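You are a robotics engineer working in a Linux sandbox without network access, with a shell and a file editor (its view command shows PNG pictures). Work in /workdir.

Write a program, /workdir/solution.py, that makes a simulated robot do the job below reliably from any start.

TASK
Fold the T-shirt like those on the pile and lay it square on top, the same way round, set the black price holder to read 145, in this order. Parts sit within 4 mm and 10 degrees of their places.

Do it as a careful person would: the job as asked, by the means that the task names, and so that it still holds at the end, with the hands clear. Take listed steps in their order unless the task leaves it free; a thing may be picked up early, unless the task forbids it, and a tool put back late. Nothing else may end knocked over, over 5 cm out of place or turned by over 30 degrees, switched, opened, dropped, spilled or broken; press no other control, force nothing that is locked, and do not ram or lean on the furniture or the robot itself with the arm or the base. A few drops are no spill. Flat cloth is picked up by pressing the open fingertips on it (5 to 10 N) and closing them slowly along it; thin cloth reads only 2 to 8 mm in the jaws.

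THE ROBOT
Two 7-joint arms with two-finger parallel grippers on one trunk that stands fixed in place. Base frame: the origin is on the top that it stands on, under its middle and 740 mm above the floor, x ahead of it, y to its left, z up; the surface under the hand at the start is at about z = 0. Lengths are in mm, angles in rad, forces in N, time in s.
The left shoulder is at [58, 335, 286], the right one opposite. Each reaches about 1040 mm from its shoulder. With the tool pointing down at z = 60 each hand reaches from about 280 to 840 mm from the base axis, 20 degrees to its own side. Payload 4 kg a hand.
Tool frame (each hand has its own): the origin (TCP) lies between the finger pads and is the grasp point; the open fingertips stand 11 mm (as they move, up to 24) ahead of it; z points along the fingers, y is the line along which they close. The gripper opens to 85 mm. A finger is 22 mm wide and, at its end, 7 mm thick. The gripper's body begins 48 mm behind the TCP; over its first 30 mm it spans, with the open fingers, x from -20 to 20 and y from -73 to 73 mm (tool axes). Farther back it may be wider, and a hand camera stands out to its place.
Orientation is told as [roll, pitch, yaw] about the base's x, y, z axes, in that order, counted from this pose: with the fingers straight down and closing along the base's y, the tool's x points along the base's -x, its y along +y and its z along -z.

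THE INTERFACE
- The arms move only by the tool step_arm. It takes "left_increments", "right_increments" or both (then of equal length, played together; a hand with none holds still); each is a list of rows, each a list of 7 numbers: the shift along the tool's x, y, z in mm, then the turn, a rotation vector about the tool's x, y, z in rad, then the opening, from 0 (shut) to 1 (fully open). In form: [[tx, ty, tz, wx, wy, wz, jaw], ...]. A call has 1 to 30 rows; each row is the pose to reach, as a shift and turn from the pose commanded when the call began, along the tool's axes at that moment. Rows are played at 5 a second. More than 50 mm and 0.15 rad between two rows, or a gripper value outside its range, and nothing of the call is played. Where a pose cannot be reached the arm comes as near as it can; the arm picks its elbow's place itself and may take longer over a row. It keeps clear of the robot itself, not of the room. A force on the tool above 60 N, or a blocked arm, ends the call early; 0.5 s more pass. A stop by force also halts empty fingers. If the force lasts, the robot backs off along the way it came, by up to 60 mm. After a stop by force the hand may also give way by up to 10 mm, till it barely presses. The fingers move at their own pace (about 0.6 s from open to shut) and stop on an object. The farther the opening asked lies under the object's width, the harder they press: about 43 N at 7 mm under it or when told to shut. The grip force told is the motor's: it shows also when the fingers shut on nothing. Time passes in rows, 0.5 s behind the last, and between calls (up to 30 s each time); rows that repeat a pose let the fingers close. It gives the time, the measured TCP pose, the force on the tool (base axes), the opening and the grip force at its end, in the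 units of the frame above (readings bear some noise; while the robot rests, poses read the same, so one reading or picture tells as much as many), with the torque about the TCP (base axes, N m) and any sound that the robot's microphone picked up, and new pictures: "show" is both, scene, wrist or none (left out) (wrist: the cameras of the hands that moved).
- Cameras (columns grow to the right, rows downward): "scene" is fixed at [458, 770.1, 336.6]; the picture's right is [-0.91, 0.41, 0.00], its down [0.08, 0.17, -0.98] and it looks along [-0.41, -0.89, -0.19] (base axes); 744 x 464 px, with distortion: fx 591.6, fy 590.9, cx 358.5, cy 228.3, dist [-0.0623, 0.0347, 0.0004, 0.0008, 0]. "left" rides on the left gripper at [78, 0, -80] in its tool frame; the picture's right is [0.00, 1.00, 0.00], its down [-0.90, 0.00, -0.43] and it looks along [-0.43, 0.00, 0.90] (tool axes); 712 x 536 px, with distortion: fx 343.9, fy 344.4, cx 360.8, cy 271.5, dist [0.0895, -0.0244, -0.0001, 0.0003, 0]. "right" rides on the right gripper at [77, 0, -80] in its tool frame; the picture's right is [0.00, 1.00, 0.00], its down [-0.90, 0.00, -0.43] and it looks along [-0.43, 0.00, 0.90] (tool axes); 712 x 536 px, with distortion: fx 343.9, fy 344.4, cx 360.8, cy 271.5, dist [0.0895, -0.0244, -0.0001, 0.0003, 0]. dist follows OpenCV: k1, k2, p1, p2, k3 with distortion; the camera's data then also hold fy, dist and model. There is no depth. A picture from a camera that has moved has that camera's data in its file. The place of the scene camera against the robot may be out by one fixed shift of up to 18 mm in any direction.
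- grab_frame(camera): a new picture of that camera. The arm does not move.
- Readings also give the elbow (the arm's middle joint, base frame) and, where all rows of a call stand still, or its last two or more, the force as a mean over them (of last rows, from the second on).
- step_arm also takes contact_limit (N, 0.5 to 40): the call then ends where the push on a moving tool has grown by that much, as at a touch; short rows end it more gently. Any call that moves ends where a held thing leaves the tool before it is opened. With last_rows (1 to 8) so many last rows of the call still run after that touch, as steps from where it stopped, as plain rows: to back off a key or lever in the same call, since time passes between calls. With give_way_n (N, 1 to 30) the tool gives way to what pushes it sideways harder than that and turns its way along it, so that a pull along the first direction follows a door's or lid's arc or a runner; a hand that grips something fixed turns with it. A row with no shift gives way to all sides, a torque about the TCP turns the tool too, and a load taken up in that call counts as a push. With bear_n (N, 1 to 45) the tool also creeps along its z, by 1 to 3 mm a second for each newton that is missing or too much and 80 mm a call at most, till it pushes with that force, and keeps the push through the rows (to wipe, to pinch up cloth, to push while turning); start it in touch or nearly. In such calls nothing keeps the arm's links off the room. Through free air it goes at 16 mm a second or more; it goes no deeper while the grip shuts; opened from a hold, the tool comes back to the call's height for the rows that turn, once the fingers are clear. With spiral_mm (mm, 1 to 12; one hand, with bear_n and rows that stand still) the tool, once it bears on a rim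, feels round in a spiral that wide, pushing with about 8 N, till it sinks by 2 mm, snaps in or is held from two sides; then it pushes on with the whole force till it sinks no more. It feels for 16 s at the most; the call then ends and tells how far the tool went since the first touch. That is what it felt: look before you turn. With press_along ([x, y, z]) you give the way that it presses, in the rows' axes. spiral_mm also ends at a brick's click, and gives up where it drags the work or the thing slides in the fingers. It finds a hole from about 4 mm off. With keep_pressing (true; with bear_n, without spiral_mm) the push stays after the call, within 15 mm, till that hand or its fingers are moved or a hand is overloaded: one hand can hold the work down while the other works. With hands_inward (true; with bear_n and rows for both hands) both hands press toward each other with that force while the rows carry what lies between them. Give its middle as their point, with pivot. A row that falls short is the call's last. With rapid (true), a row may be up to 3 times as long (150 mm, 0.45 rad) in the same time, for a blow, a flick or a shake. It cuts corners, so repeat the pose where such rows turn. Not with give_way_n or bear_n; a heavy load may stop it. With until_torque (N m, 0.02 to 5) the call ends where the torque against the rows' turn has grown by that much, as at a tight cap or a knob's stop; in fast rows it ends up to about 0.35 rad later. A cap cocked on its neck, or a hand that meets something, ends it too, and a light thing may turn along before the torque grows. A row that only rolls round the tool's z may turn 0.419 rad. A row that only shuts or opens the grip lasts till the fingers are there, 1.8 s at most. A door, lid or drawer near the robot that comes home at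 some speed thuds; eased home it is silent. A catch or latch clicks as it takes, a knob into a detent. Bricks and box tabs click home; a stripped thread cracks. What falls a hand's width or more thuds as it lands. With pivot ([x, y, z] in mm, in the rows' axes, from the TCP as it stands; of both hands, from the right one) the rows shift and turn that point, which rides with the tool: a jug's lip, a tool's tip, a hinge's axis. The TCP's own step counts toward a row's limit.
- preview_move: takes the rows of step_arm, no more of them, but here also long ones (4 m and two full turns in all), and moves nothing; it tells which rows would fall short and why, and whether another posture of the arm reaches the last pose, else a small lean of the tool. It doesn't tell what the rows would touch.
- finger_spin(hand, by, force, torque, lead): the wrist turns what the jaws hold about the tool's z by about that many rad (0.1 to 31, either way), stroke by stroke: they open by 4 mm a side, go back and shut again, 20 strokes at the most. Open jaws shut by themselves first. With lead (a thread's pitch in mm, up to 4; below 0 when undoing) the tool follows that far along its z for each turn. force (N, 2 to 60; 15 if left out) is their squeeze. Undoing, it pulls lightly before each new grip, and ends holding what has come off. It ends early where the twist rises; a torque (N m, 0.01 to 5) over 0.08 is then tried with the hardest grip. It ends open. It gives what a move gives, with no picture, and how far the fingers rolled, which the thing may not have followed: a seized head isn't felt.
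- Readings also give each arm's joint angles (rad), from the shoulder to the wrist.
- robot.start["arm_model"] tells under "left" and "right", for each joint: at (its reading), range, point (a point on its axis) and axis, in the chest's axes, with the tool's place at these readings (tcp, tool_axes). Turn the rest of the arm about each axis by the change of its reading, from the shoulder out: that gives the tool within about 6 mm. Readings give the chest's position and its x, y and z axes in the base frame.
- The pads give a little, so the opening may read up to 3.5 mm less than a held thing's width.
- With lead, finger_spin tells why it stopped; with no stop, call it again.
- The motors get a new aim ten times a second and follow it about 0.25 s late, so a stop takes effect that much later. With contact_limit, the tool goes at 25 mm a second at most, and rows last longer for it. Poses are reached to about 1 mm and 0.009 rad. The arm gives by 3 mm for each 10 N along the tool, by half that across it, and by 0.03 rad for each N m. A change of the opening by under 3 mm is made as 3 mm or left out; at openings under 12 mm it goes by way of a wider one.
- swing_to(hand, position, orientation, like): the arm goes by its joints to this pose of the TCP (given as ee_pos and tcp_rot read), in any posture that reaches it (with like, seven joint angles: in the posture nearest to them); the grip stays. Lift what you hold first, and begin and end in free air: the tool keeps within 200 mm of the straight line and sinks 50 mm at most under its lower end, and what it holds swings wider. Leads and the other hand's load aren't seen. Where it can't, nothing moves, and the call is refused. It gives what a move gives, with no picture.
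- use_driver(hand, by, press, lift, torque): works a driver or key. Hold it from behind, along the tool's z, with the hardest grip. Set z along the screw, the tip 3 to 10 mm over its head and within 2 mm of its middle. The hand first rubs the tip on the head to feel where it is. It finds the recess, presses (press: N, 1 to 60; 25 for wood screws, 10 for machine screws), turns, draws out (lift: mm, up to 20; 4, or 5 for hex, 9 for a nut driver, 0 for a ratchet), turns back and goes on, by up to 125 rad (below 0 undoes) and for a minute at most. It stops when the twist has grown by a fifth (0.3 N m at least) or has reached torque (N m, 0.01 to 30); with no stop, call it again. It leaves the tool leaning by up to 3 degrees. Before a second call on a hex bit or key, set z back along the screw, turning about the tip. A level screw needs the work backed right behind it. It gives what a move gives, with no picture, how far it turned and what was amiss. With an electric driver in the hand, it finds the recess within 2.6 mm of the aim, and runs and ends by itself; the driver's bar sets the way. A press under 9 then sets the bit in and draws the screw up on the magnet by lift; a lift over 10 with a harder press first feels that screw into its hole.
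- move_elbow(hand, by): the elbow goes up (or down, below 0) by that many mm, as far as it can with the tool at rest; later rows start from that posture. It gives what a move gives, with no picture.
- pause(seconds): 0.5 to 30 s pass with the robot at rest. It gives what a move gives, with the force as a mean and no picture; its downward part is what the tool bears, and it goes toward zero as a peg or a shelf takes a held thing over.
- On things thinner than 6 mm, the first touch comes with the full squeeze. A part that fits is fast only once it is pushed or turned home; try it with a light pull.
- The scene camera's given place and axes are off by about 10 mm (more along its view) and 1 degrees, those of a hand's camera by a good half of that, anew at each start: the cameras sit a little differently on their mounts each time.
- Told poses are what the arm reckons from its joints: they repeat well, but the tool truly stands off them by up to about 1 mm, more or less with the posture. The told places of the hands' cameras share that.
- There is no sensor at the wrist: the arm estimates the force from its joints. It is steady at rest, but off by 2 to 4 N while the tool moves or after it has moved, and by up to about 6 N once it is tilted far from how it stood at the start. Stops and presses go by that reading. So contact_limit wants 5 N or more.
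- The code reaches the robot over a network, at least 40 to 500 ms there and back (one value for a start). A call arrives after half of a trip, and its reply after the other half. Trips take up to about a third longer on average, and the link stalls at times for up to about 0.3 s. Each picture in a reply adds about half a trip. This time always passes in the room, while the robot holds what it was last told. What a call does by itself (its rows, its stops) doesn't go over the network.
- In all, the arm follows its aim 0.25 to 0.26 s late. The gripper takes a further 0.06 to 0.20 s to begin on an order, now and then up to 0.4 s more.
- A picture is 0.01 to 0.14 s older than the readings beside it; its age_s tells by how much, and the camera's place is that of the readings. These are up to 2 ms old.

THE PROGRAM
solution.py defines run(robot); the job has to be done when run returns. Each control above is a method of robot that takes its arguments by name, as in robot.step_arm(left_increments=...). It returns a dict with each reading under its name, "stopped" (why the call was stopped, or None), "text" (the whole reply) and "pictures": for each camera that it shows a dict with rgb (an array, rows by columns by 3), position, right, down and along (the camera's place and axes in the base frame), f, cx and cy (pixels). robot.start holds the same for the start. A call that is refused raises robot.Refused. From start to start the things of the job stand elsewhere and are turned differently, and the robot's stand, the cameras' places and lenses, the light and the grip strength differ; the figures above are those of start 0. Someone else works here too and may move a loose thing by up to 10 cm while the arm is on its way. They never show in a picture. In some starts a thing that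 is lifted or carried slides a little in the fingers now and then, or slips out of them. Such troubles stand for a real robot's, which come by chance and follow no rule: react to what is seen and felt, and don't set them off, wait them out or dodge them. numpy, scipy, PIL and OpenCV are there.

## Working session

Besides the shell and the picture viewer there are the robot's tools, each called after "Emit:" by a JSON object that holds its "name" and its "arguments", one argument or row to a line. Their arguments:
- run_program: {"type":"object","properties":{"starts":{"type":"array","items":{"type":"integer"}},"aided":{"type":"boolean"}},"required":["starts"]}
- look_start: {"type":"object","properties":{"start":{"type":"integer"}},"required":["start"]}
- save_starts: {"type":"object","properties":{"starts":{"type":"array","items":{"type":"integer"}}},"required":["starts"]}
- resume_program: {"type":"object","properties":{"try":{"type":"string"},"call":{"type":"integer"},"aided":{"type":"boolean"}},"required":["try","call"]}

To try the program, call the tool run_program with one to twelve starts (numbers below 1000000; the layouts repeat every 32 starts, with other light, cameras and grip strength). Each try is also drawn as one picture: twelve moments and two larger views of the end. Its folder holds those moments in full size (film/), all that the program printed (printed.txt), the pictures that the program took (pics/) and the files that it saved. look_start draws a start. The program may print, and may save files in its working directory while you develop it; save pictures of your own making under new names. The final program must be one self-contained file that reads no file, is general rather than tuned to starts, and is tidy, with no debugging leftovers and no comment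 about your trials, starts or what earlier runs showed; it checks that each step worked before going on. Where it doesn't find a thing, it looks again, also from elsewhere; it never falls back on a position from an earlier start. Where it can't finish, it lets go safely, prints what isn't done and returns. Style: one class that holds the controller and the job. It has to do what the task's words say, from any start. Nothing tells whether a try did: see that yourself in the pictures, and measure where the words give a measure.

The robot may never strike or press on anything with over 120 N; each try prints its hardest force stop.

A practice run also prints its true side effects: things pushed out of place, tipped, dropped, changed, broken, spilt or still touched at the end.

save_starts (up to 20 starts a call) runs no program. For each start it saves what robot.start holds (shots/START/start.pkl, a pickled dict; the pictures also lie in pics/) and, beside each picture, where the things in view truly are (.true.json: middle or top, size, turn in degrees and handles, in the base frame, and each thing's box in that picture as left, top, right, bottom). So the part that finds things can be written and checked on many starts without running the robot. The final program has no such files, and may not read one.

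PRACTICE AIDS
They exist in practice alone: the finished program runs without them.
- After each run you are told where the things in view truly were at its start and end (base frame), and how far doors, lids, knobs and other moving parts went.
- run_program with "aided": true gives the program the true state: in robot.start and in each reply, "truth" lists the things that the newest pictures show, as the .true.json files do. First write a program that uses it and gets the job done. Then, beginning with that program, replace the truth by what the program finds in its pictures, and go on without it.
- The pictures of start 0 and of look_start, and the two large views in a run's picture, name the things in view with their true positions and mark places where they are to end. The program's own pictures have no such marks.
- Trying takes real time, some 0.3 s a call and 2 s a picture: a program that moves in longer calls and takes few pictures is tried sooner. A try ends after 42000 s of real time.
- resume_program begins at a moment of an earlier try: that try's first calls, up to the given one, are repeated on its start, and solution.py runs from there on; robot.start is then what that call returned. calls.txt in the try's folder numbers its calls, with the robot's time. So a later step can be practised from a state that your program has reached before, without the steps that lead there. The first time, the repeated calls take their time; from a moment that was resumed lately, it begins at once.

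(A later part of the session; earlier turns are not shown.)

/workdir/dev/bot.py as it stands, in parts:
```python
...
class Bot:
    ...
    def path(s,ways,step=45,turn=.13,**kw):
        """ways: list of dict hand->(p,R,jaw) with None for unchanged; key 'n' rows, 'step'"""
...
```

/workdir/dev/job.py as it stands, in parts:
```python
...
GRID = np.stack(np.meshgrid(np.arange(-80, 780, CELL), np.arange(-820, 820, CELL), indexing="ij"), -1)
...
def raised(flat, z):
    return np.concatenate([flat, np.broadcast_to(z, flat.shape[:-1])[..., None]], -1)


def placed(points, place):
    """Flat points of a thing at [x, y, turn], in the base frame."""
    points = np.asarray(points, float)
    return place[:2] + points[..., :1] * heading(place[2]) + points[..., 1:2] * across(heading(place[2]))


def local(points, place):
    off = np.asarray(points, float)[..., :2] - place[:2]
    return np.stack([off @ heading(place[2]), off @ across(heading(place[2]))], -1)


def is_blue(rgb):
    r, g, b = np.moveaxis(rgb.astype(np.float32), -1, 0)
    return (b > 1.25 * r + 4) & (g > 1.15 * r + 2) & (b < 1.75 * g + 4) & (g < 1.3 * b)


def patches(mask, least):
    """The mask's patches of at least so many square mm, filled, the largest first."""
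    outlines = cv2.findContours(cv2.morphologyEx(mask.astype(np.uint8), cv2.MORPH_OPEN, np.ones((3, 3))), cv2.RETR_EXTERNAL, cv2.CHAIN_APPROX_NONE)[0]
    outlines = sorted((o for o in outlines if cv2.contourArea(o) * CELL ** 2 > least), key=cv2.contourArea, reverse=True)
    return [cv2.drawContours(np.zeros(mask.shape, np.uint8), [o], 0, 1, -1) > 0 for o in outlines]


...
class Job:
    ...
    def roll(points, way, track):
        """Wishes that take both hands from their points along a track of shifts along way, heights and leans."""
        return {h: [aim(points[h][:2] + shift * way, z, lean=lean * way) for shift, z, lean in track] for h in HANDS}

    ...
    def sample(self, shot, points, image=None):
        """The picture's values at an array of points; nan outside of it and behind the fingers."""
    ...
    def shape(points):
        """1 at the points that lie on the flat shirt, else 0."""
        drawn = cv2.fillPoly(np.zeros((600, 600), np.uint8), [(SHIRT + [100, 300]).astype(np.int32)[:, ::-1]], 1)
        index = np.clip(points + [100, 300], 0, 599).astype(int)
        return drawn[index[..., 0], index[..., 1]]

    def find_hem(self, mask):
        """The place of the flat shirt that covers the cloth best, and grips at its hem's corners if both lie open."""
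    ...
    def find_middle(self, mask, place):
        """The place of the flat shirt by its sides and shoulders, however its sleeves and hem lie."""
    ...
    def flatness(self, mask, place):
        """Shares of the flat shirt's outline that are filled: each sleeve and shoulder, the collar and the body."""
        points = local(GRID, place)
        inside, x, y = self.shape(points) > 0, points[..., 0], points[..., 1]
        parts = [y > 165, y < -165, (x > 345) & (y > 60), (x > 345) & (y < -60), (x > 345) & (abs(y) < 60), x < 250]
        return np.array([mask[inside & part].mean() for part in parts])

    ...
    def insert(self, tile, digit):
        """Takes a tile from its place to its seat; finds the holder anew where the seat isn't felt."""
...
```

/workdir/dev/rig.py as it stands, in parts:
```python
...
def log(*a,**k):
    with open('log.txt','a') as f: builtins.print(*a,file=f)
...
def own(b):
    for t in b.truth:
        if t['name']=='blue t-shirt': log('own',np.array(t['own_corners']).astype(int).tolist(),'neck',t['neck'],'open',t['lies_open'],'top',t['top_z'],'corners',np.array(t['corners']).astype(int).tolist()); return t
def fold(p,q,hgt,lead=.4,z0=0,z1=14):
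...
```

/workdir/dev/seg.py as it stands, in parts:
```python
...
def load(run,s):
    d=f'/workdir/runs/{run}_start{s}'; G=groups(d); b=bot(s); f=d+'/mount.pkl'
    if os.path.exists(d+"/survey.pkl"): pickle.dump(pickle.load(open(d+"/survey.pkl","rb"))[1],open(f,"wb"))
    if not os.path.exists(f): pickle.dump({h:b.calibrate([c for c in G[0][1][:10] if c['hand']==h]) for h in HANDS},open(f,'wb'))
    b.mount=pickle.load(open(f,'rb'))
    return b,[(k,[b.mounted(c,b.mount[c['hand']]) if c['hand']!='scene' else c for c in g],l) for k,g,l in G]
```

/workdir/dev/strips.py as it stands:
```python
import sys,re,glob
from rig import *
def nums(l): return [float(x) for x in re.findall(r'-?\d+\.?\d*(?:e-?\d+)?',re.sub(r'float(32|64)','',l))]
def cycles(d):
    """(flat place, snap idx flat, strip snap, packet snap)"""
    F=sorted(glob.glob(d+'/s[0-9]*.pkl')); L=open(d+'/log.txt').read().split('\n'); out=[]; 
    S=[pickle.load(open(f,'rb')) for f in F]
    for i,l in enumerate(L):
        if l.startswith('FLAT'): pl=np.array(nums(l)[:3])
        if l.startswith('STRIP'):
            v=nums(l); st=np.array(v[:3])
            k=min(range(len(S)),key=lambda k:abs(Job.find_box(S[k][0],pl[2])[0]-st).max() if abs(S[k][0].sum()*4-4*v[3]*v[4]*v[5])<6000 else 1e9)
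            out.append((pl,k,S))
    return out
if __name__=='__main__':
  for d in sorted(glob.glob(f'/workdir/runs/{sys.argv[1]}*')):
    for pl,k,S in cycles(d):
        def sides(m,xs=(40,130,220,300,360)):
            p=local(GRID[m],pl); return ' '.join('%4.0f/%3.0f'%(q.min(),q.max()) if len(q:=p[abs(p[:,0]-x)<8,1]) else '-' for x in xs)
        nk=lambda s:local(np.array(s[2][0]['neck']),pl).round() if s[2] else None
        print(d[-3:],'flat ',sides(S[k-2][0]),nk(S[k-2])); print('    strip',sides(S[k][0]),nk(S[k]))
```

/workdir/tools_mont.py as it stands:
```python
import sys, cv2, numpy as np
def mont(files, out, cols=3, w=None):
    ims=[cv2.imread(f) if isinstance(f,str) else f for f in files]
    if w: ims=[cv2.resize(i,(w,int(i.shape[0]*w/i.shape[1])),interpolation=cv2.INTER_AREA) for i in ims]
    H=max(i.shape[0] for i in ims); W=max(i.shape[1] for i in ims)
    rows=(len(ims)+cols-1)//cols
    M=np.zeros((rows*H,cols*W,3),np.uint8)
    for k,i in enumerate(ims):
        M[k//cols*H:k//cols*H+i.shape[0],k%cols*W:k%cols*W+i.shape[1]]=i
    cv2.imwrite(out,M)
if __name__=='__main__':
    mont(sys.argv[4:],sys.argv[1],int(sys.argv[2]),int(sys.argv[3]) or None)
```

```bash
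cd /workdir/dev && cat > t11.py <<'E'
import glob
from rig import *
b=Job.__new__(Job); b.edge=800
def collar(mask,place):
    """shift that makes the top outline symmetric"""
    x,y=local(GRID[mask],place).T
    ys=np.arange(-140,141,2.)
    top=np.array([x[abs(y-v)<2].max(initial=0) for v in ys])
    temp=np.interp(abs(ys),HALF[:,1],HALF[:,0])
    best=[]
    for k in range(-18,19):
        sel=abs(ys)<=100; r=np.roll(top,-k)[sel]-temp[sel]
        r=r-np.polyval(np.polyfit(ys[sel],r,1),ys[sel])
        best.append((abs(r).mean(),2*k))
    return min(best),top
rows=[];tops=[]
HALF=np.array([[397,0],[399,25],[414,48],[404,70],[385,135]],float)
for f in sorted(glob.glob('/workdir/runs/03[35]_*/s*.pkl')+glob.glob('/workdir/runs/04[5-7]_*/s*.pkl')):
    if 'survey' in f: continue
    m,v,t,name=pickle.load(open(f,'rb'))
    if name!='look' or not t or m.sum()*4<100000: continue
    pl,c=b.find_hem(m)
    if not c or abs(np.cos(pl[2]))<.95: continue
    pl=b.find_middle(m,pl); fl=b.flatness(m,pl)
    if fl[2:5].min()<.45 or fl[4]<.9: continue
    nk=local(np.array(t[0]['neck']),pl); (r,k),top=collar(m,pl)
    rows.append((nk[1],k,r,nk[0])); tops.append(np.interp(np.arange(-100,101,4)+nk[1],np.arange(-140,141,2.),top)-nk[0]); 
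rows=np.array(rows); print(rows.T.round(1)); print('before',rows[:,0].std(),'after',(rows[:,0]-rows[:,1]).std(),(rows[:,0]-rows[:,1]).mean())
T=np.median(tops,0); print(((T+T[::-1])/2)[25:].round())
E
python3 t11.py
```

```text
[[ -3.3   8.   17.7   4.9   1.1  15.2  16.4  21.2  14.2   8.9  12.7   9.1   7.5   6.4   6.2   3.8   3.3   2.6  -4.2  -0.7 -21.4  -9.2  -0.1  -4.1  -4.5  -1.8 -15.   -4.8  10.2  10.2   8.6  13.
   11.8  10.6   4.8   2.5   5.5   9.6 -14.9   1.7 -26.9 -22.4   1.5   6.9 -14.7   7.9   9.   10.2]
 [ -4.    0.   18.    6.    2.   16.   18.   16.    6.    8.   14.   12.    6.    0.    4.    0.    0.    2.   -4.    0.  -20.   -8.    0.   -4.   -6.    0.  -18.   -8.   10.   20.  -36.    4.
    6.    8.    2.    4.    6.    8.  -18.    6.  -30.  -18.   -4.  -36.  -12.    4.    4.   14. ]
 [  2.9   7.1   3.5   3.9   2.9   2.8   2.9   4.7   4.4   4.3   3.5   4.2   2.7   3.9   3.4   3.1   2.4   2.2   2.2   4.8   4.2   4.2   2.5   2.8   3.1   3.2   4.9   2.9   2.1   1.7   7.5   5.7
    5.4   3.7   4.5   2.7   2.4   2.6   4.6   4.8   4.1   3.9   4.6   7.    4.8   1.7   3.4   4.5]
 [408.6 413.2 405.2 404.5 402.5 404.  403.9 406.4 406.5 407.2 404.5 409.2 406.9 408.6 405.4 405.  401.3 403.1 403.6 410.5 406.6 407.2 402.6 408.7 408.2 408.2 409.5 408.1 404.4 403.9 412.1 401.7
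  407.3 402.5 400.3 401.7 399.8 401.3 407.7 407.  401.7 405.4 407.8 420.5 402.3 401.2 408.7 407.3]]
before 10.543311052247239 after 9.237647922634888 2.863127804515981
[ -4.  -4.  -4.  -3.  -3.  -2.  -1.  -0.   1.   3.   4.   6.   7.   7.   5.   1.  -1.  -3.  -5.  -7.  -9. -11. -12. -14. -16. -18.]
```

```bash
cd /workdir/dev && cat > t12.py <<'E'
import glob,sys
sys.path.insert(0,'..')
from rig import *
from tools_mont import mont
b=Job.__new__(Job)
def heights(shots,pile,step=1.0):
    grid=placed(np.stack(np.meshgrid(np.arange(160,-160,-step),np.arange(150,-150,-step),indexing='ij'),-1),pile)
    logs=[np.log(s['rgb'].astype(np.float32).mean(2)+12) for s in shots]
    details=[np.tanh((cv2.GaussianBlur(g,(0,0),.7)-cv2.GaussianBlur(g,(0,0),2.5))/.02) for g in logs]
    Z=np.arange(40,140,2.); sc=[]
    for z in Z:
        V=np.nan_to_num([b.sample(s,raised(grid,z),d) for s,d in zip(shots,details)])
        blur=lambda a:cv2.GaussianBlur(a,(0,0),4)
        V=np.array([v/np.sqrt(blur(v*v)+1e-3) for v in V])
        sc.append(blur((V.sum(0)**2-(V*V).sum(0)))/(len(V)*(len(V)-1)))
    sc=np.array(sc); return Z[sc.argmax(0)],sc.max(0),grid
if __name__=='__main__':
    ims=[];ims2=[]
    for f in sorted(glob.glob('/workdir/runs/04[67]*/after*.pkl')):
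        S,pile,T=pickle.load(open(f,'rb')); t=time.time(); H,Q,g=heights(S,pile); 
        col=cv2.applyColorMap(np.clip((H-50)*3.2,0,255).astype(np.uint8),cv2.COLORMAP_TURBO); col[Q<.15]//=4
        cv2.rectangle(col,(150-94,160-114),(150+94,160+114),(255,255,255)); ims.append(col)
        print(f[-20:],len(S),round(time.time()-t,1),np.percentile(Q[100:220,100:200],[10,50]),H[100:220,100:200].max())
    mont(ims,'/workdir/view/a.jpg',5,300)
E
python3 t12.py
```

```text
46_start9/after1.pkl 5 1.2 [0.37 0.62] 136.0
46_start9/after2.pkl 5 1.0 [0.35 0.6 ] 130.0
_start166/after1.pkl 5 1.0 [0.35 0.66] 138.0
_start170/after1.pkl 5 1.0 [0.34 0.52] 130.0
_start172/after1.pkl 5 1.0 [0.3  0.55] 138.0
_start174/after1.pkl 5 1.1 [0.49 0.68] 124.0
_start176/after1.pkl 5 1.1 [0.31 0.55] 124.0
_start177/after1.pkl 5 1.1 [0.46 0.68] 120.0
_start181/after1.pkl 5 1.1 [0.32 0.52] 120.0
```

View /workdir/view/a.jpg

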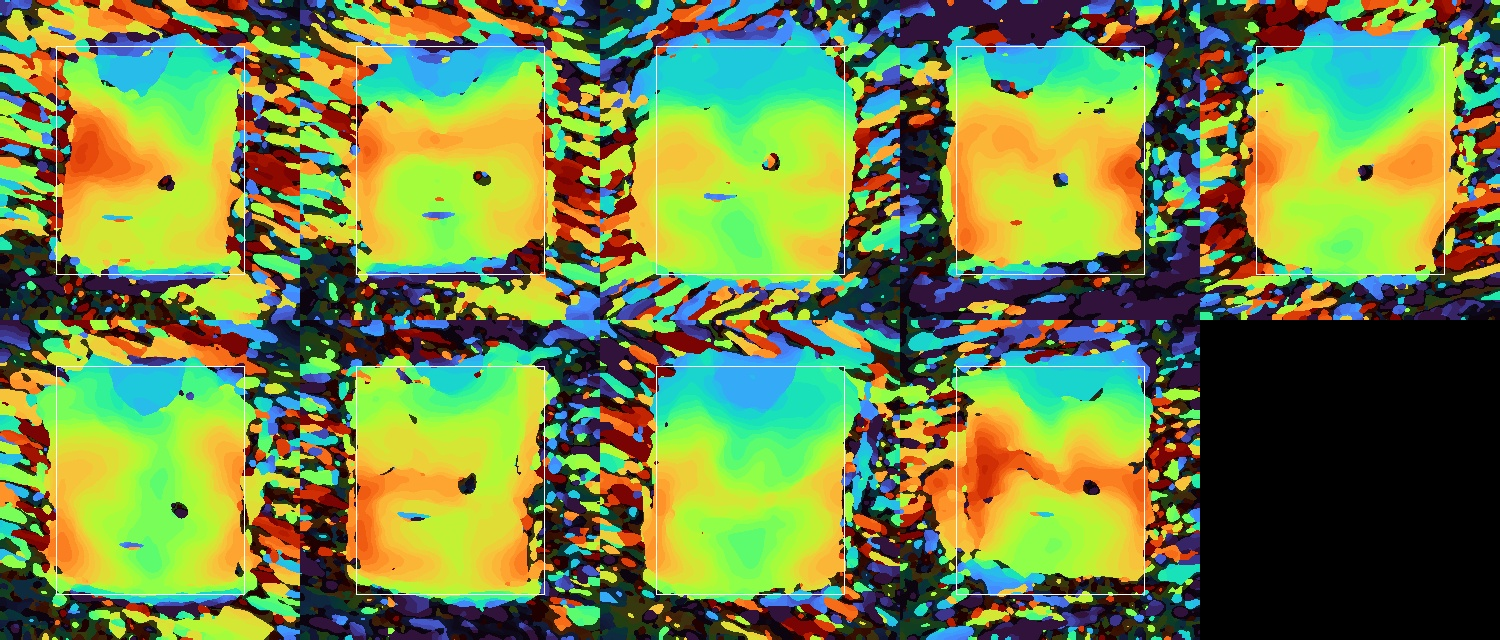

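```bash
cd /workdir/dev && cat > t13.py <<'E'
from t12 import *
from strips import nums
def hull(shots,pile,step=2.):
    g=np.stack(np.meshgrid(np.arange(-170,170,step),np.arange(-170,170,step),indexing='ij'),-1); grid=placed(g,pile)
    B=[sum(patches_px(is_blue(s['rgb'])),np.zeros(s['rgb'].shape[:2],np.uint8)).astype(np.float32) for s in shots]
    m=np.any([np.all([~(b.sample(s,raised(grid,z),im)<.5) for s,im in zip(shots,B)],0) for z in range(64,124,4)],0)
    return g,m
def patches_px(m): return [p.astype(np.uint8) for p in patches(m,20000)[:1]]
ims=[]
for f in sorted(glob.glob('/workdir/runs/04[67]*/after*.pkl')):
    S,pile,T=pickle.load(open(f,'rb')); g,m=hull(S,pile); P=g[m]
    t=[t for t in T if t['name']=='blue t-shirt'][0]; nk=local(np.array(t['neck']),pile)
    # collar
    gg=np.stack(np.meshgrid(np.arange(0,170,1.),np.arange(-130,130,1.),indexing='ij'),-1); E=0
    for s in S[-2:]:
        v=np.log(np.nan_to_num(b.sample(s,raised(placed(gg,pile),82.)).mean(-1))+12); e=abs(cv2.GaussianBlur(v,(0,0),.8)-cv2.GaussianBlur(v,(0,0),2)); E=E+np.minimum(e,.04)
    k=np.stack(np.meshgrid(np.arange(-75,76.),np.arange(-75,76.),indexing='ij'),-1); r=np.hypot(k[...,0]/1.0,k[...,1])
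    K=((r>36)&(r<56)&(k[...,0]<-12))*1.; K2=((r>58)&(r<72)&(k[...,0]<-12))*1.; K=(K/K.sum()-K2/K2.sum()).astype(np.float32)
    sc=cv2.filter2D(E.astype(np.float32),-1,K); sc[(gg[...,0]<80)|(gg[...,0]>140)|(abs(gg[...,1])>50)]=-1; i=np.unravel_index(sc.argmax(),sc.shape)
    print(f[-18:-4],'ext',P.min(0),P.max(0),'neck',nk.round(),'found',gg[i],round(float(sc.max()),4))
    im=cv2.cvtColor(np.clip(E*3000,0,255).astype(np.uint8),cv2.COLOR_GRAY2BGR); cv2.circle(im,(int(i[1]),int(i[0])),46,(0,0,255)); ims.append(im[::-1,::-1].copy())
mont(ims,'/workdir/view/a.jpg',5,260)
E
python3 t13.py
```

```text
_start9/after1 ext [-170. -170.] [168. 168.] neck [107.  18.] found [99. 17.] 0.0154
_start9/after2 ext [-170. -170.] [168. 168.] neck [103.  -0.] found [121.  45.] 0.0137
tart166/after1 ext [-170. -170.] [168. 168.] neck [117.   9.] found [117.   4.] 0.0172
tart170/after1 ext [-170. -170.] [168. 168.] neck [105.  30.] found [103.  28.] 0.014
tart172/after1 ext [-170. -170.] [168. 168.] neck [119. -26.] found [104. -13.] 0.0143
tart174/after1 ext [-170. -170.] [168. 168.] neck [110.   5.] found [97.  2.] 0.0159
tart176/after1 ext [-170. -170.] [168. 168.] neck [106.   5.] found [122.   4.] 0.0189
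tart177/after1 ext [-170. -170.] [168. 168.] neck [116. -10.] found [102.  -5.] 0.0129
tart181/after1 ext [-170. -170.] [168. 168.] neck [119. -21.] found [112. -23.] 0.0163
```

View /workdir/view/a.jpg

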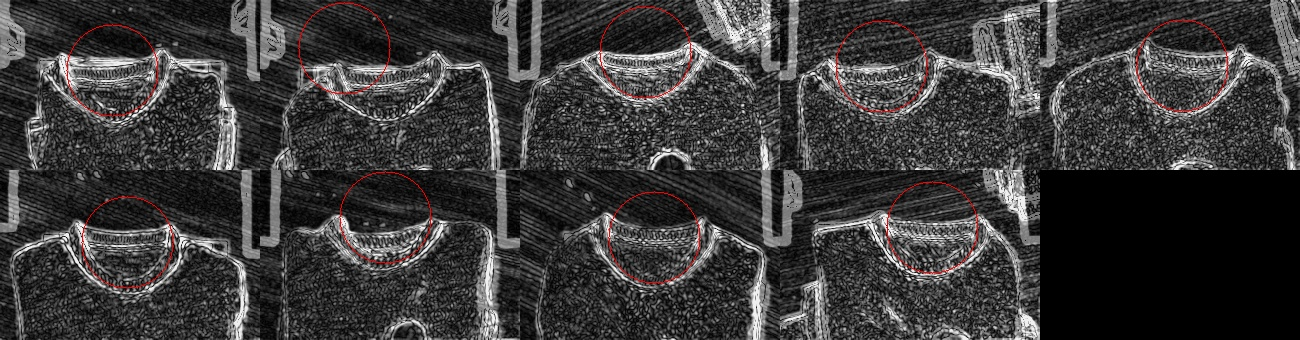

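```bash
cd /workdir && wc -l dev/job.py && sed -n 1,420p dev/job.py
```

```text
1281 dev/job.py
"""Folds a T-shirt onto its pile, then sets a price holder to 145."""
import itertools

import cv2
import numpy as np
from scipy.spatial.transform import Rotation

HANDS = ("left", "right")
OTHER = {"left": "right", "right": "left"}
SIDE = {"left": 1.0, "right": -1.0}
UP = np.array([0.0, 0.0, 1.0])

# The arm, in mm. The hand is a set of balls: place from the shut fingertips in tool axes, and radius.
TIP = 24.0
UPPER_ARM, FOREARM, WRIST = 420.8, 314.4, 309.5
HAND_BALLS = np.array([[0, 0, -275, 46], [0, 0, -215, 46], [0, 0, -160, 46], [0, 0, -115, 40],
                       [78, 28, -115, 24], [78, -28, -115, 24], [0, 44, -88, 24], [0, -44, -88, 24], [0, 28, -48, 17], [0, -28, -48, 17],
                       [0, 20, -14, 12], [0, -20, -14, 12]], float)
RADII = np.r_[np.full(9, 50.0), HAND_BALLS[:, 3]]
CAMERA, SIGHT = np.array([78.0, 0.0, -104.0]), np.array([-0.28, 0.0, 0.96])
SURVEY = {"left": [[380, 200, 380, -1.57, 0, 0], [350, 130, 300, -0.6, -0.1, 0.3], [430, 100, 340, 0, 0, 0],
                   [400, 100, 300, 0.8, 0.35, 0], [350, 120, 380, 1.57, 0, -0.1]],
          "right": [[330, -330, 400, -1.57, 0, 0.15], [330, -400, 300, -0.6, -0.1, -0.3], [430, -480, 340, 0, 0, 0],
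                    [400, -420, 300, 0.8, 0.35, 0], [380, -400, 380, 1.57, 0, 0]]}
CELL = 2.0
GRID = np.stack(np.meshgrid(np.arange(-80, 780, CELL), np.arange(-820, 820, CELL), indexing="ij"), -1)

# Half of the flat shirt's outline, from the middle of its hem; half the sides of a folded one, and the pile's top.
HALF_SHIRT = np.array([[0, 153], [250, 153], [260, 190], [340, 235], [385, 135], [408, 65], [392, 0]], float)
SHIRT = np.r_[HALF_SHIRT, HALF_SHIRT[-2::-1] * [1, -1]]
FOLDED, PILE_TOP = np.array([114.5, 94.5]), 66.0
# The least shares of the sleeves, shoulders, collar and body that have to lie in place before folding.
FLAT = np.array([0.1, 0.1, 0.5, 0.5, 0.9, 0.86])
# The side creases' distance from the middle at the hem and at the sleeves; how far from the cross fold the packet is held.
CREASES, CLAMP = (97.0, 107.0), 68.0

PRICE = "145"
PITCH, SLOT_DEPTH, TILE_HEIGHT, TILE_TOP, TILE_GRIP = 48.0, 16.0, 58.0, 64.0, 26.0


def unit(v):
    v = np.asarray(v, float)
    return v / np.maximum(np.linalg.norm(v, axis=-1, keepdims=True), 1e-9)


def bearing(v):
    return np.arctan2(v[..., 1], v[..., 0])


def heading(angle):
    return np.stack([np.cos(angle), np.sin(angle)], -1)


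def across(v):
    return np.stack([-v[..., 1], v[..., 0]], -1)


def wrap(angle):
    return (angle + np.pi) % (2 * np.pi) - np.pi


def axes(pose):
    """Tool axes (as columns) of poses [x, y, z, yaw, lean, side lean].

    x, y, z is the point between the shut fingertips and yaw the side on which the camera
    stands. The fingers point down, leaning toward the camera's side and to the left of it.
    """
    pose = np.asarray(pose, float)
    flat = pose.reshape(-1, pose.shape[-1])
    zero = np.zeros(len(flat))
    turn = Rotation.from_rotvec(np.c_[zero, zero, flat[:, 3]]) * Rotation.from_rotvec(np.c_[flat[:, 5], -flat[:, 4], zero])
    return (turn.as_matrix() * [1, -1, -1]).reshape(pose.shape[:-1] + (3, 3))


def as_pose(tip, turn, about):
    """The pose with these tool axes whose yaw lies nearest to about."""
    z = turn[:, 2]
    lean = unit(z[:2]) * np.arccos(np.clip(-z[2], -1, 1))
    yaw = about + wrap(bearing(Rotation.from_rotvec([-lean[1], lean[0], 0]).apply(turn[:, 0])) - about)
    return np.r_[tip, yaw, lean @ heading(yaw), lean @ heading(yaw + np.pi / 2)]


def frames(places):
    """Axes (as columns) of things at places [x, y, z, yaw, pitch, roll]."""
    return Rotation.from_euler("ZYX", np.array(places)[..., 3:6]).as_matrix()


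def raised(flat, z):
    return np.concatenate([flat, np.broadcast_to(z, flat.shape[:-1])[..., None]], -1)


def placed(points, place):
    """Flat points of a thing at [x, y, turn], in the base frame."""
    points = np.asarray(points, float)
    return place[:2] + points[..., :1] * heading(place[2]) + points[..., 1:2] * across(heading(place[2]))


def local(points, place):
    off = np.asarray(points, float)[..., :2] - place[:2]
    return np.stack([off @ heading(place[2]), off @ across(heading(place[2]))], -1)


def is_blue(rgb):
    r, g, b = np.moveaxis(rgb.astype(np.float32), -1, 0)
    return (b > 1.25 * r + 4) & (g > 1.15 * r + 2) & (b < 1.75 * g + 4) & (g < 1.3 * b)


def patches(mask, least):
    """The mask's patches of at least so many square mm, filled, the largest first."""
    outlines = cv2.findContours(cv2.morphologyEx(mask.astype(np.uint8), cv2.MORPH_OPEN, np.ones((3, 3))), cv2.RETR_EXTERNAL, cv2.CHAIN_APPROX_NONE)[0]
    outlines = sorted((o for o in outlines if cv2.contourArea(o) * CELL ** 2 > least), key=cv2.contourArea, reverse=True)
    return [cv2.drawContours(np.zeros(mask.shape, np.uint8), [o], 0, 1, -1) > 0 for o in outlines]


def ring(hx, hy, z, x=0.0):
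    corners = np.array([[x - hx, -hy, z], [x + hx, -hy, z], [x + hx, hy, z], [x - hx, hy, z]], float)
    return np.stack([corners, np.roll(corners, -1, 0)], 1)


# Edges of the holder and of a tile, from the middle of their tops. A digit reads along x and faces -y.
HOLDER = np.concatenate([ring(78, 25, -23), ring(78, 25, -23), ring(75, 16, -18), ring(72, 10.5, 0)]
                        + [ring(19.6, 4.2, 0, x) for x in (-PITCH, 0, PITCH)])
TILE = np.concatenate([ring(18, 3, 0), ring(18, 3, 0), np.stack([ring(18, 3, 0)[:, 0], ring(18, 3, -38)[:, 0]], 1)])


def joined(*wishes):
    return {hand: [wish for part in wishes for wish in part[hand]] for hand in wishes[0]}


def aim(point, z, turn=0.0, lean=(0.0, 0.0), free=(0.3, 0.6, 0.5)):
    """A wish for the planner: the fingertips' place, the turn of the yaw since the wish before, the
    lean in base axes, and how freely (rad) yaw, lean and side lean may differ from these."""
    return np.r_[point[:2], z, turn, lean, free]


def note(*a):
    pass


class Job:
    def __init__(self, robot):
        self.robot = robot
        self.now = robot.start
        chest = np.array(robot.start["chest position"], float)
        model = robot.start["arm_model"]
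        self.shoulder = {h: chest + [*model[h]["point"][0][:2], model[h]["point"][1][2]] for h in HANDS}
        self.jaw = {h: 1.0 for h in HANDS}
        self.mount = {h: np.zeros(6) for h in HANDS}
        self.boxes = {"stand": (chest[0] - 40, chest[1], 0.0, 95, 75, 700)}

    # ------------------------------------------------------------------ moving

    def call(self, control, **arguments):
        reply = getattr(self.robot, control)(**arguments)
        if "left_ee_pos" in reply:
            self.now = reply
        return reply

    def tool(self, hand):
        turn = Rotation.from_euler("xyz", self.now[hand + "_tcp_rot"]).as_matrix() * [-1, 1, -1]
        return np.array(self.now[hand + "_ee_pos"], float), turn

    def pose(self, hand):
        tcp, turn = self.tool(hand)
        joints = self.now[hand + "_joint angles"]
        about = -SIDE[hand] * (joints[0] + joints[2] * np.cos(joints[1]) + joints[6] + joints[4] * np.cos(joints[5]))
        return as_pose(tcp + TIP * turn[:, 2], turn, about)

    def rows(self, hand, track):
        tcp, turn = self.tool(hand)
        goal = axes(track)
        shift = (track[:, :3] - TIP * goal[:, :, 2] - tcp) @ turn
        return np.c_[shift, Rotation.from_matrix(turn.T @ goal).as_rotvec(), track[:, 6]].tolist()

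    def move(self, *ways, speed=210.0, **options):
        """Moves through ways, each a dict from hand to pose, with the opening as a seventh number."""
        hands = [h for h in HANDS if any(h in way for way in ways)]
        at = {h: np.r_[self.pose(h), self.jaw[h]] for h in hands}
        track = {h: [] for h in hands}
        for way in ways:
            goal = {h: np.r_[way.get(h, ()), at[h][len(way.get(h, ())):]] for h in hands}
            count = 1
            for h in hands:
                change = goal[h] - at[h]
                turn = abs(change[3]) + np.linalg.norm(change[4:6])
                count = max(count, int(np.ceil(5 * max(np.linalg.norm(change[:3]) / speed, turn / 0.62))))
            for h in hands:
                track[h].extend(np.linspace(at[h], goal[h], count + 1)[1:])
            at = goal
        for first in range(0, len(track[hands[0]]), 30):
            part = {h: np.array(track[h][first:first + 30]) for h in hands}
            reply = self.call("step_arm", **{h + "_increments": self.rows(h, part[h]) for h in hands}, **options)
            self.jaw.update({h: part[h][-1, 6] for h in hands})
            if reply["stopped"] or "out of reach" in reply["text"]:
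                return False
        return True

    def grip(self, hands, opening, **options):
        return self.move({h: np.r_[self.pose(h), opening] for h in hands}, **options)

    # ------------------------------------------------------------------ planning

    def posture(self, hand, poses):
        """Elbow, wrist and tool axes with the elbow up, and how far the arm is stretched, bent and rolled."""
        turn = axes(poses)
        shoulder = self.shoulder[hand]
        wrist = poses[..., :3] - (WRIST + TIP) * turn[..., 2]
        span = np.linalg.norm(wrist - shoulder, axis=-1, keepdims=True)
        along = (wrist - shoulder) / span
        part = np.minimum((span ** 2 + UPPER_ARM ** 2 - FOREARM ** 2) / (2 * span), UPPER_ARM - 1)
        elbow = shoulder + along * part + unit(UP - along * along[..., 2:]) * np.sqrt(UPPER_ARM ** 2 - part ** 2)
        forearm = np.einsum("...i,...ij->...j", unit(wrist - elbow), turn)
        about = poses[..., 3] - bearing(wrist - shoulder)
        roll = about + wrap(bearing(forearm) - about)
        return elbow, wrist, turn, span[..., 0], np.arccos(np.clip(forearm[..., 2], -1, 1)), roll

    def strain(self, poses):
        """By how much (mm) both arms' poses leave their reach or come too near to anything; zero is good."""
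        found, balls = [], {}
        boxes = np.array(list(self.boxes.values()), float)
        for hand in HANDS:
            elbow, wrist, turn, span, bend, roll = self.posture(hand, poses[hand])
            shoulder, elbow, wrist = self.shoulder[hand], elbow[..., None, :], wrist[..., None, :]
            tool = poses[hand][..., None, :3] + np.einsum("...ij,kj->...ki", turn, HAND_BALLS[:, :3])
            balls[hand] = np.concatenate([shoulder + (elbow - shoulder) * np.linspace(0, 1, 5)[:, None],
                                          elbow + (wrist - elbow) * np.linspace(0.25, 1, 4)[:, None], tool], -2)
            found.append(np.stack([262 - span, span - 712, 200 * (bend - 1.93), 200 * (0.25 - bend), 200 * (abs(roll) - 2.7),
                                   150 - np.linalg.norm(wrist[..., 0, :2] - shoulder[:2], axis=-1)], -1))
            found.append((HAND_BALLS[:, 3] + 6 - tool[..., 2])[..., :-2])
            for column in self.shoulder.values():
                off = tool - column
                off[..., 2] = np.maximum(off[..., 2], 0)
                found.append(HAND_BALLS[:, 3] + 66 - np.linalg.norm(off, axis=-1))
            off = tool[..., None, :2] - boxes[:, :2]
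            out = np.stack([abs((off * heading(boxes[:, 2])).sum(-1)) - boxes[:, 3],
                            abs((off * across(heading(boxes[:, 2]))).sum(-1)) - boxes[:, 4], tool[..., 2:] - boxes[:, 5]], -1)
            distance = np.linalg.norm(np.maximum(out, 0), axis=-1) + np.minimum(out.max(-1), 0)
            found.append(HAND_BALLS[:, 3] + 8 - distance.min(-1))
        apart = np.linalg.norm(balls["left"][..., None, :] - balls["right"][..., None, :, :], axis=-1) - RADII - RADII[:, None]
        found.append(25 - apart.min(-1))
        return np.maximum(np.concatenate(found, -1), 0)

    def strain_of(self, hand, poses):
        """The worst strain in each of one hand's poses, with the other hand where it is."""
        return self.strain({hand: poses, OTHER[hand]: np.broadcast_to(self.pose(OTHER[hand]), poses.shape)}).max(-1)

    def lean_to_reach(self, hand, points):
        """The least lean, straight from or to the shoulder, that brings each point within the arm's reach."""
        off, tilt = points[:, :3] - self.shoulder[hand], np.linspace(-1.3, 1.3, 27)[:, None]
        out = np.linalg.norm(off[:, :2], axis=1) - (WRIST + TIP) * np.sin(tilt)
        span = np.hypot(out, off[:, 2] + (WRIST + TIP) * np.cos(tilt))
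        return unit(off[:, :2]) * tilt[(20 * abs(tilt) + np.max([0 * out, 265 - span, span - 710, 150 - out], 0)).argmin(0)]

    def plan(self, wishes, yaws=None):
        """Chooses the tool orientations for lists of wishes (see aim), one list a hand.

        A hand in yaws starts afresh at its first wish, with that yaw or the opposite one; any other goes on
        from where it is. Returns the cost, the worst strain and the ways.
        """
        yaws = yaws or {}
        hands = list(wishes)
        wish = np.array([wishes[h] for h in hands], float)
        here = {h: self.pose(h) for h in HANDS}
        starts = []
        for hand, first in zip(hands, wish[:, 0]):
            ahead = bearing(first[:3] - self.shoulder[hand])
            options = [here[hand][3]]
            if hand in yaws:
                options = ahead + wrap(2 * (yaws[hand] - ahead)) / 2 + np.array([-np.pi, 0, np.pi])
                options = options[np.argsort(abs(options + wish[hands.index(hand), :, 3].sum() / 2 - ahead))[:2]]
            starts.append(options)

        def poses_of(x, start):
            change = x.reshape(len(x), len(hands), -1, 3) * wish[..., 6:]
            yaw = np.array(start)[:, None] + np.cumsum(wish[..., 3] + change[..., 0], -1)
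            lean = np.stack([(wish[..., 4:6] * heading(yaw)).sum(-1), (wish[..., 4:6] * across(heading(yaw))).sum(-1)], -1)
            place = np.broadcast_to(wish[..., :3], yaw.shape + (3,))
            return np.concatenate([place, yaw[..., None], lean + change[..., 1:]], -1)

        def residuals(x, start):
            ways = poses_of(x, start)
            poses = {}
            for hand in HANDS:
                way = ways[:, hands.index(hand)] if hand in hands else np.broadcast_to(here[hand], ways[:, 0].shape)
                before = way[:, :1] if hand in yaws else np.broadcast_to(here[hand], way[:, :1].shape)
                poses[hand] = np.concatenate([way, (way + np.concatenate([before, way[:, :-1]], 1)) / 2], 1)
            smooth = np.diff(ways[..., 4:], axis=2).reshape(len(x), -1)
            return np.c_[x, smooth, self.strain(poses).reshape(len(x), -1) / 3]

        best, reaching = None, np.array([self.lean_to_reach(h, points) for h, points in zip(hands, wish)])
        for start in itertools.product(*starts):
            facing = heading(np.array(start)[:, None] + np.cumsum(wish[..., 3], -1))
            x = np.stack([0 * facing[..., 0], (reaching * facing).sum(-1), (reaching * across(facing)).sum(-1)], -1)
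            x = np.clip(x / wish[..., 6:], -2, 2).ravel()
            for _ in range(30):
                r = residuals(x + np.r_[np.zeros((1, len(x))), 1e-3 * np.eye(len(x))], start)
                slope = (r[1:] - r[0]) / 1e-3
                steps = np.array([np.linalg.solve(slope @ slope.T + damping * np.eye(len(x)), slope @ r[0]) for damping in (0, 10, 100, 1e3, 1e4)])
                steps /= np.maximum(1, 2.5 * abs(steps * wish[..., 6:].ravel()).max(1, keepdims=True))
                trials = x - np.concatenate([steps, 0.3 * steps, 0.1 * steps, 0 * steps[:1]])
                costs = (residuals(trials, start) ** 2).sum(1)
                x = trials[costs.argmin()]
                if costs.min() > 0.997 * costs[-1] - 0.01:
                    break
            if best is None or costs.min() < best[0]:
                worst = 3 * residuals(x[None], start)[0, len(x) + 2 * wish[:, 1:, 0].size:].max()
                best = costs.min(), worst, [dict(zip(hands, way)) for way in poses_of(x[None], start)[0].swapaxes(0, 1)]
        return best

    def swing(self, hand, pose):
        """Goes by the joints to a pose, into the posture with the elbow up."""
        elbow, wrist, turn, _, bend, roll = self.posture(hand, pose)
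        upper, forearm = unit(elbow - self.shoulder[hand]), unit(wrist - elbow)
        normal = unit(np.cross(upper, forearm))
        outward = heading(bearing(wrist - self.shoulder[hand]))
        like = [-SIDE[hand] * bearing(outward), np.arctan2(upper[:2] @ outward, upper[2]), 0, np.arccos(upper @ forearm),
                SIDE[hand] * np.arctan2(turn[:, 2] @ normal, turn[:, 2] @ np.cross(normal, forearm)), bend, -SIDE[hand] * roll]
        try:
            self.call("swing_to", hand=hand, position=(pose[:3] - TIP * turn[:, 2]).tolist(), like=[float(q) for q in like],
                      orientation=Rotation.from_matrix(turn * [-1, 1, -1]).as_euler("xyz").tolist())
        except self.robot.Refused:
            return False
        return True

    def travel(self, goal):
        """Takes empty hands to poses through free air, and leaves their elbows up."""
        here = {h: self.pose(h) for h in HANDS}
        there = {h: goal.get(h, here[h])[:6] for h in HANDS}
        routes = [[there]] + [[{**here, h: there[h]}, there] for h in HANDS]
        for first, second in (HANDS, HANDS[::-1]):
            aside = np.r_[self.shoulder[first][:2] + [330, SIDE[first] * 60], 330, (here[first][3] + there[first][3]) / 2, 0, 0]
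            routes.append([{first: aside, second: here[second]}, {first: aside, second: there[second]}, there])

        def cost(route):
            track = {h: np.concatenate([np.linspace(a[h], b[h], 9) for a, b in zip([here] + route, route)]) for h in HANDS}
            return self.strain(track).max() + 2 * len(route)

        above = {h: there[h] + [0, 0, max(0, 170 - there[h][2]), 0, 0, 0] for h in HANDS}
        routes += [[{h: above[h] if way[h] is there[h] else way[h] for h in HANDS} for way in route] + [there] for route in routes]
        route = min(routes, key=cost)
        if not self.move(*[{h: np.r_[way[h], goal.get(h, here[h])[6:]] for h in HANDS} for way in route]):
            for hand in goal:
                self.swing(hand, there[hand])
        for hand in goal:
            if np.linalg.norm(self.posture(hand, self.pose(hand))[0] - self.now[hand + "_elbow"]) > 70:
                self.swing(hand, there[hand])

    # ------------------------------------------------------------------ cloth

    def holds(self, hands):
        return all(self.jaw[h] == 0 and self.now[h + "_finger_gap"] > 1.4 for h in hands)

    def pinch(self, way, opening):
        """Presses the open fingertips on cloth at the poses in way and shuts them slowly."""
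        near = {h: np.r_[p[:3] - 8 * axes(p)[:, 2], p[3:6], opening] for h, p in way.items()}
        self.move({h: p + [0, 0, 22, 0, 0, 0, 0] for h, p in near.items()}, near)
        self.move(*[{h: self.pose(h) for h in way}] * 8, bear_n=8)
        self.move(*[{h: np.r_[self.pose(h), share * opening] for h in way} for share in (0.75, 0.5, 0.25, 0, 0)], bear_n=8)

    def plan_pick(self, grips, onward, z=0.0):
        """Plans pinches at grips (for each hand, a point and the way into the cloth) and the wishes after them."""
        wishes = {h: [aim(point, z + 80), aim(point, z, free=(0.05, 0.6, 0.05)), *onward[h]] for h, (point, inward) in grips.items()}
        return self.plan(wishes, {h: bearing(inward) + np.pi / 2 for h, (_, inward) in grips.items()})

    def pick(self, grips, onward, opening=0.4, z=0.0):
        """Pinches the cloth at grips, a little farther in where the jaws come up empty."""
        plan = self.plan_pick(grips, onward, z)
        note("pick", plan)
        if plan[1] > 30:
            return False
        hover, down = plan[2][:2]
        self.travel({h: np.r_[pose, opening] for h, pose in hover.items()})
        for deeper in (0, 9, 20):
            empty = [h for h in grips if not self.holds([h])]
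            if empty:
                if deeper:
                    self.move({h: np.r_[hover[h], opening] for h in empty})
                self.pinch({h: down[h] + np.r_[deeper * grips[h][1], 0, 0, 0, 0] for h in empty}, opening)
        return self.holds(grips)

    def carry(self, wishes, **options):
        plan = self.plan(wishes)
        note("carry", plan)
        self.move(*plan[2], **options)
        return self.holds(wishes)

    def drop(self, hands=HANDS):
        """Opens those of the hands that are shut and takes them up."""
        shut = [h for h in hands if self.jaw[h] == 0]
        if shut:
            self.grip(shut, 0.4)
            self.carry({h: [aim(self.pose(h), self.pose(h)[2] + 90)] for h in shut})

    def put_down(self):
        """Lowers whatever cloth is still held onto the lane, and lets go."""
        holding = [h for h in HANDS if self.holds([h]) and self.pose(h)[2] > 130]
        self.drop([h for h in HANDS if not self.holds([h])])
        if len(holding) == 1:
            self.stand_by(OTHER[holding[0]])
        if holding:
            self.carry({h: [aim([x, self.lane + SIDE[h] * (120 * len(holding) - 120)], z) for x, z in ((400, self.pose(h)[2]), (330, 110))] for h in holding})
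        self.drop()

    def clearance(self, point):
        """The lowest height at which fingertips pass over the things near a point."""
        return max([0] + [box[5] + 30 for box in self.boxes.values() if box[5] < 200 and (abs(local(point, np.array(box[:3]))) - box[3:5]).max() < 28])

    def pair(self, middle, turn, span, z, change=0.0):
        """Wishes for both hands, span apart round middle; turn is that of the line between them, from the y axis."""
        points = {h: middle + SIDE[h] * span / 2 * across(heading(turn)) for h in HANDS}
        return {h: [aim(point, max(z, self.clearance(point)), change)] for h, point in points.items()}

    def span(self):
        return np.linalg.norm(self.pose("left")[:3] - self.pose("right")[:3])

    def hoist(self, points, turn, z):
        """Wishes that take the cloth up from two points till it hangs over the lane, not quite taut."""
        left, right = points["left"][:2], points["right"][:2]
        span, middle = np.linalg.norm(left - right) - 20, np.array([400, self.lane])
        change = turn - wrap(bearing(left - right) - np.pi / 2)
```

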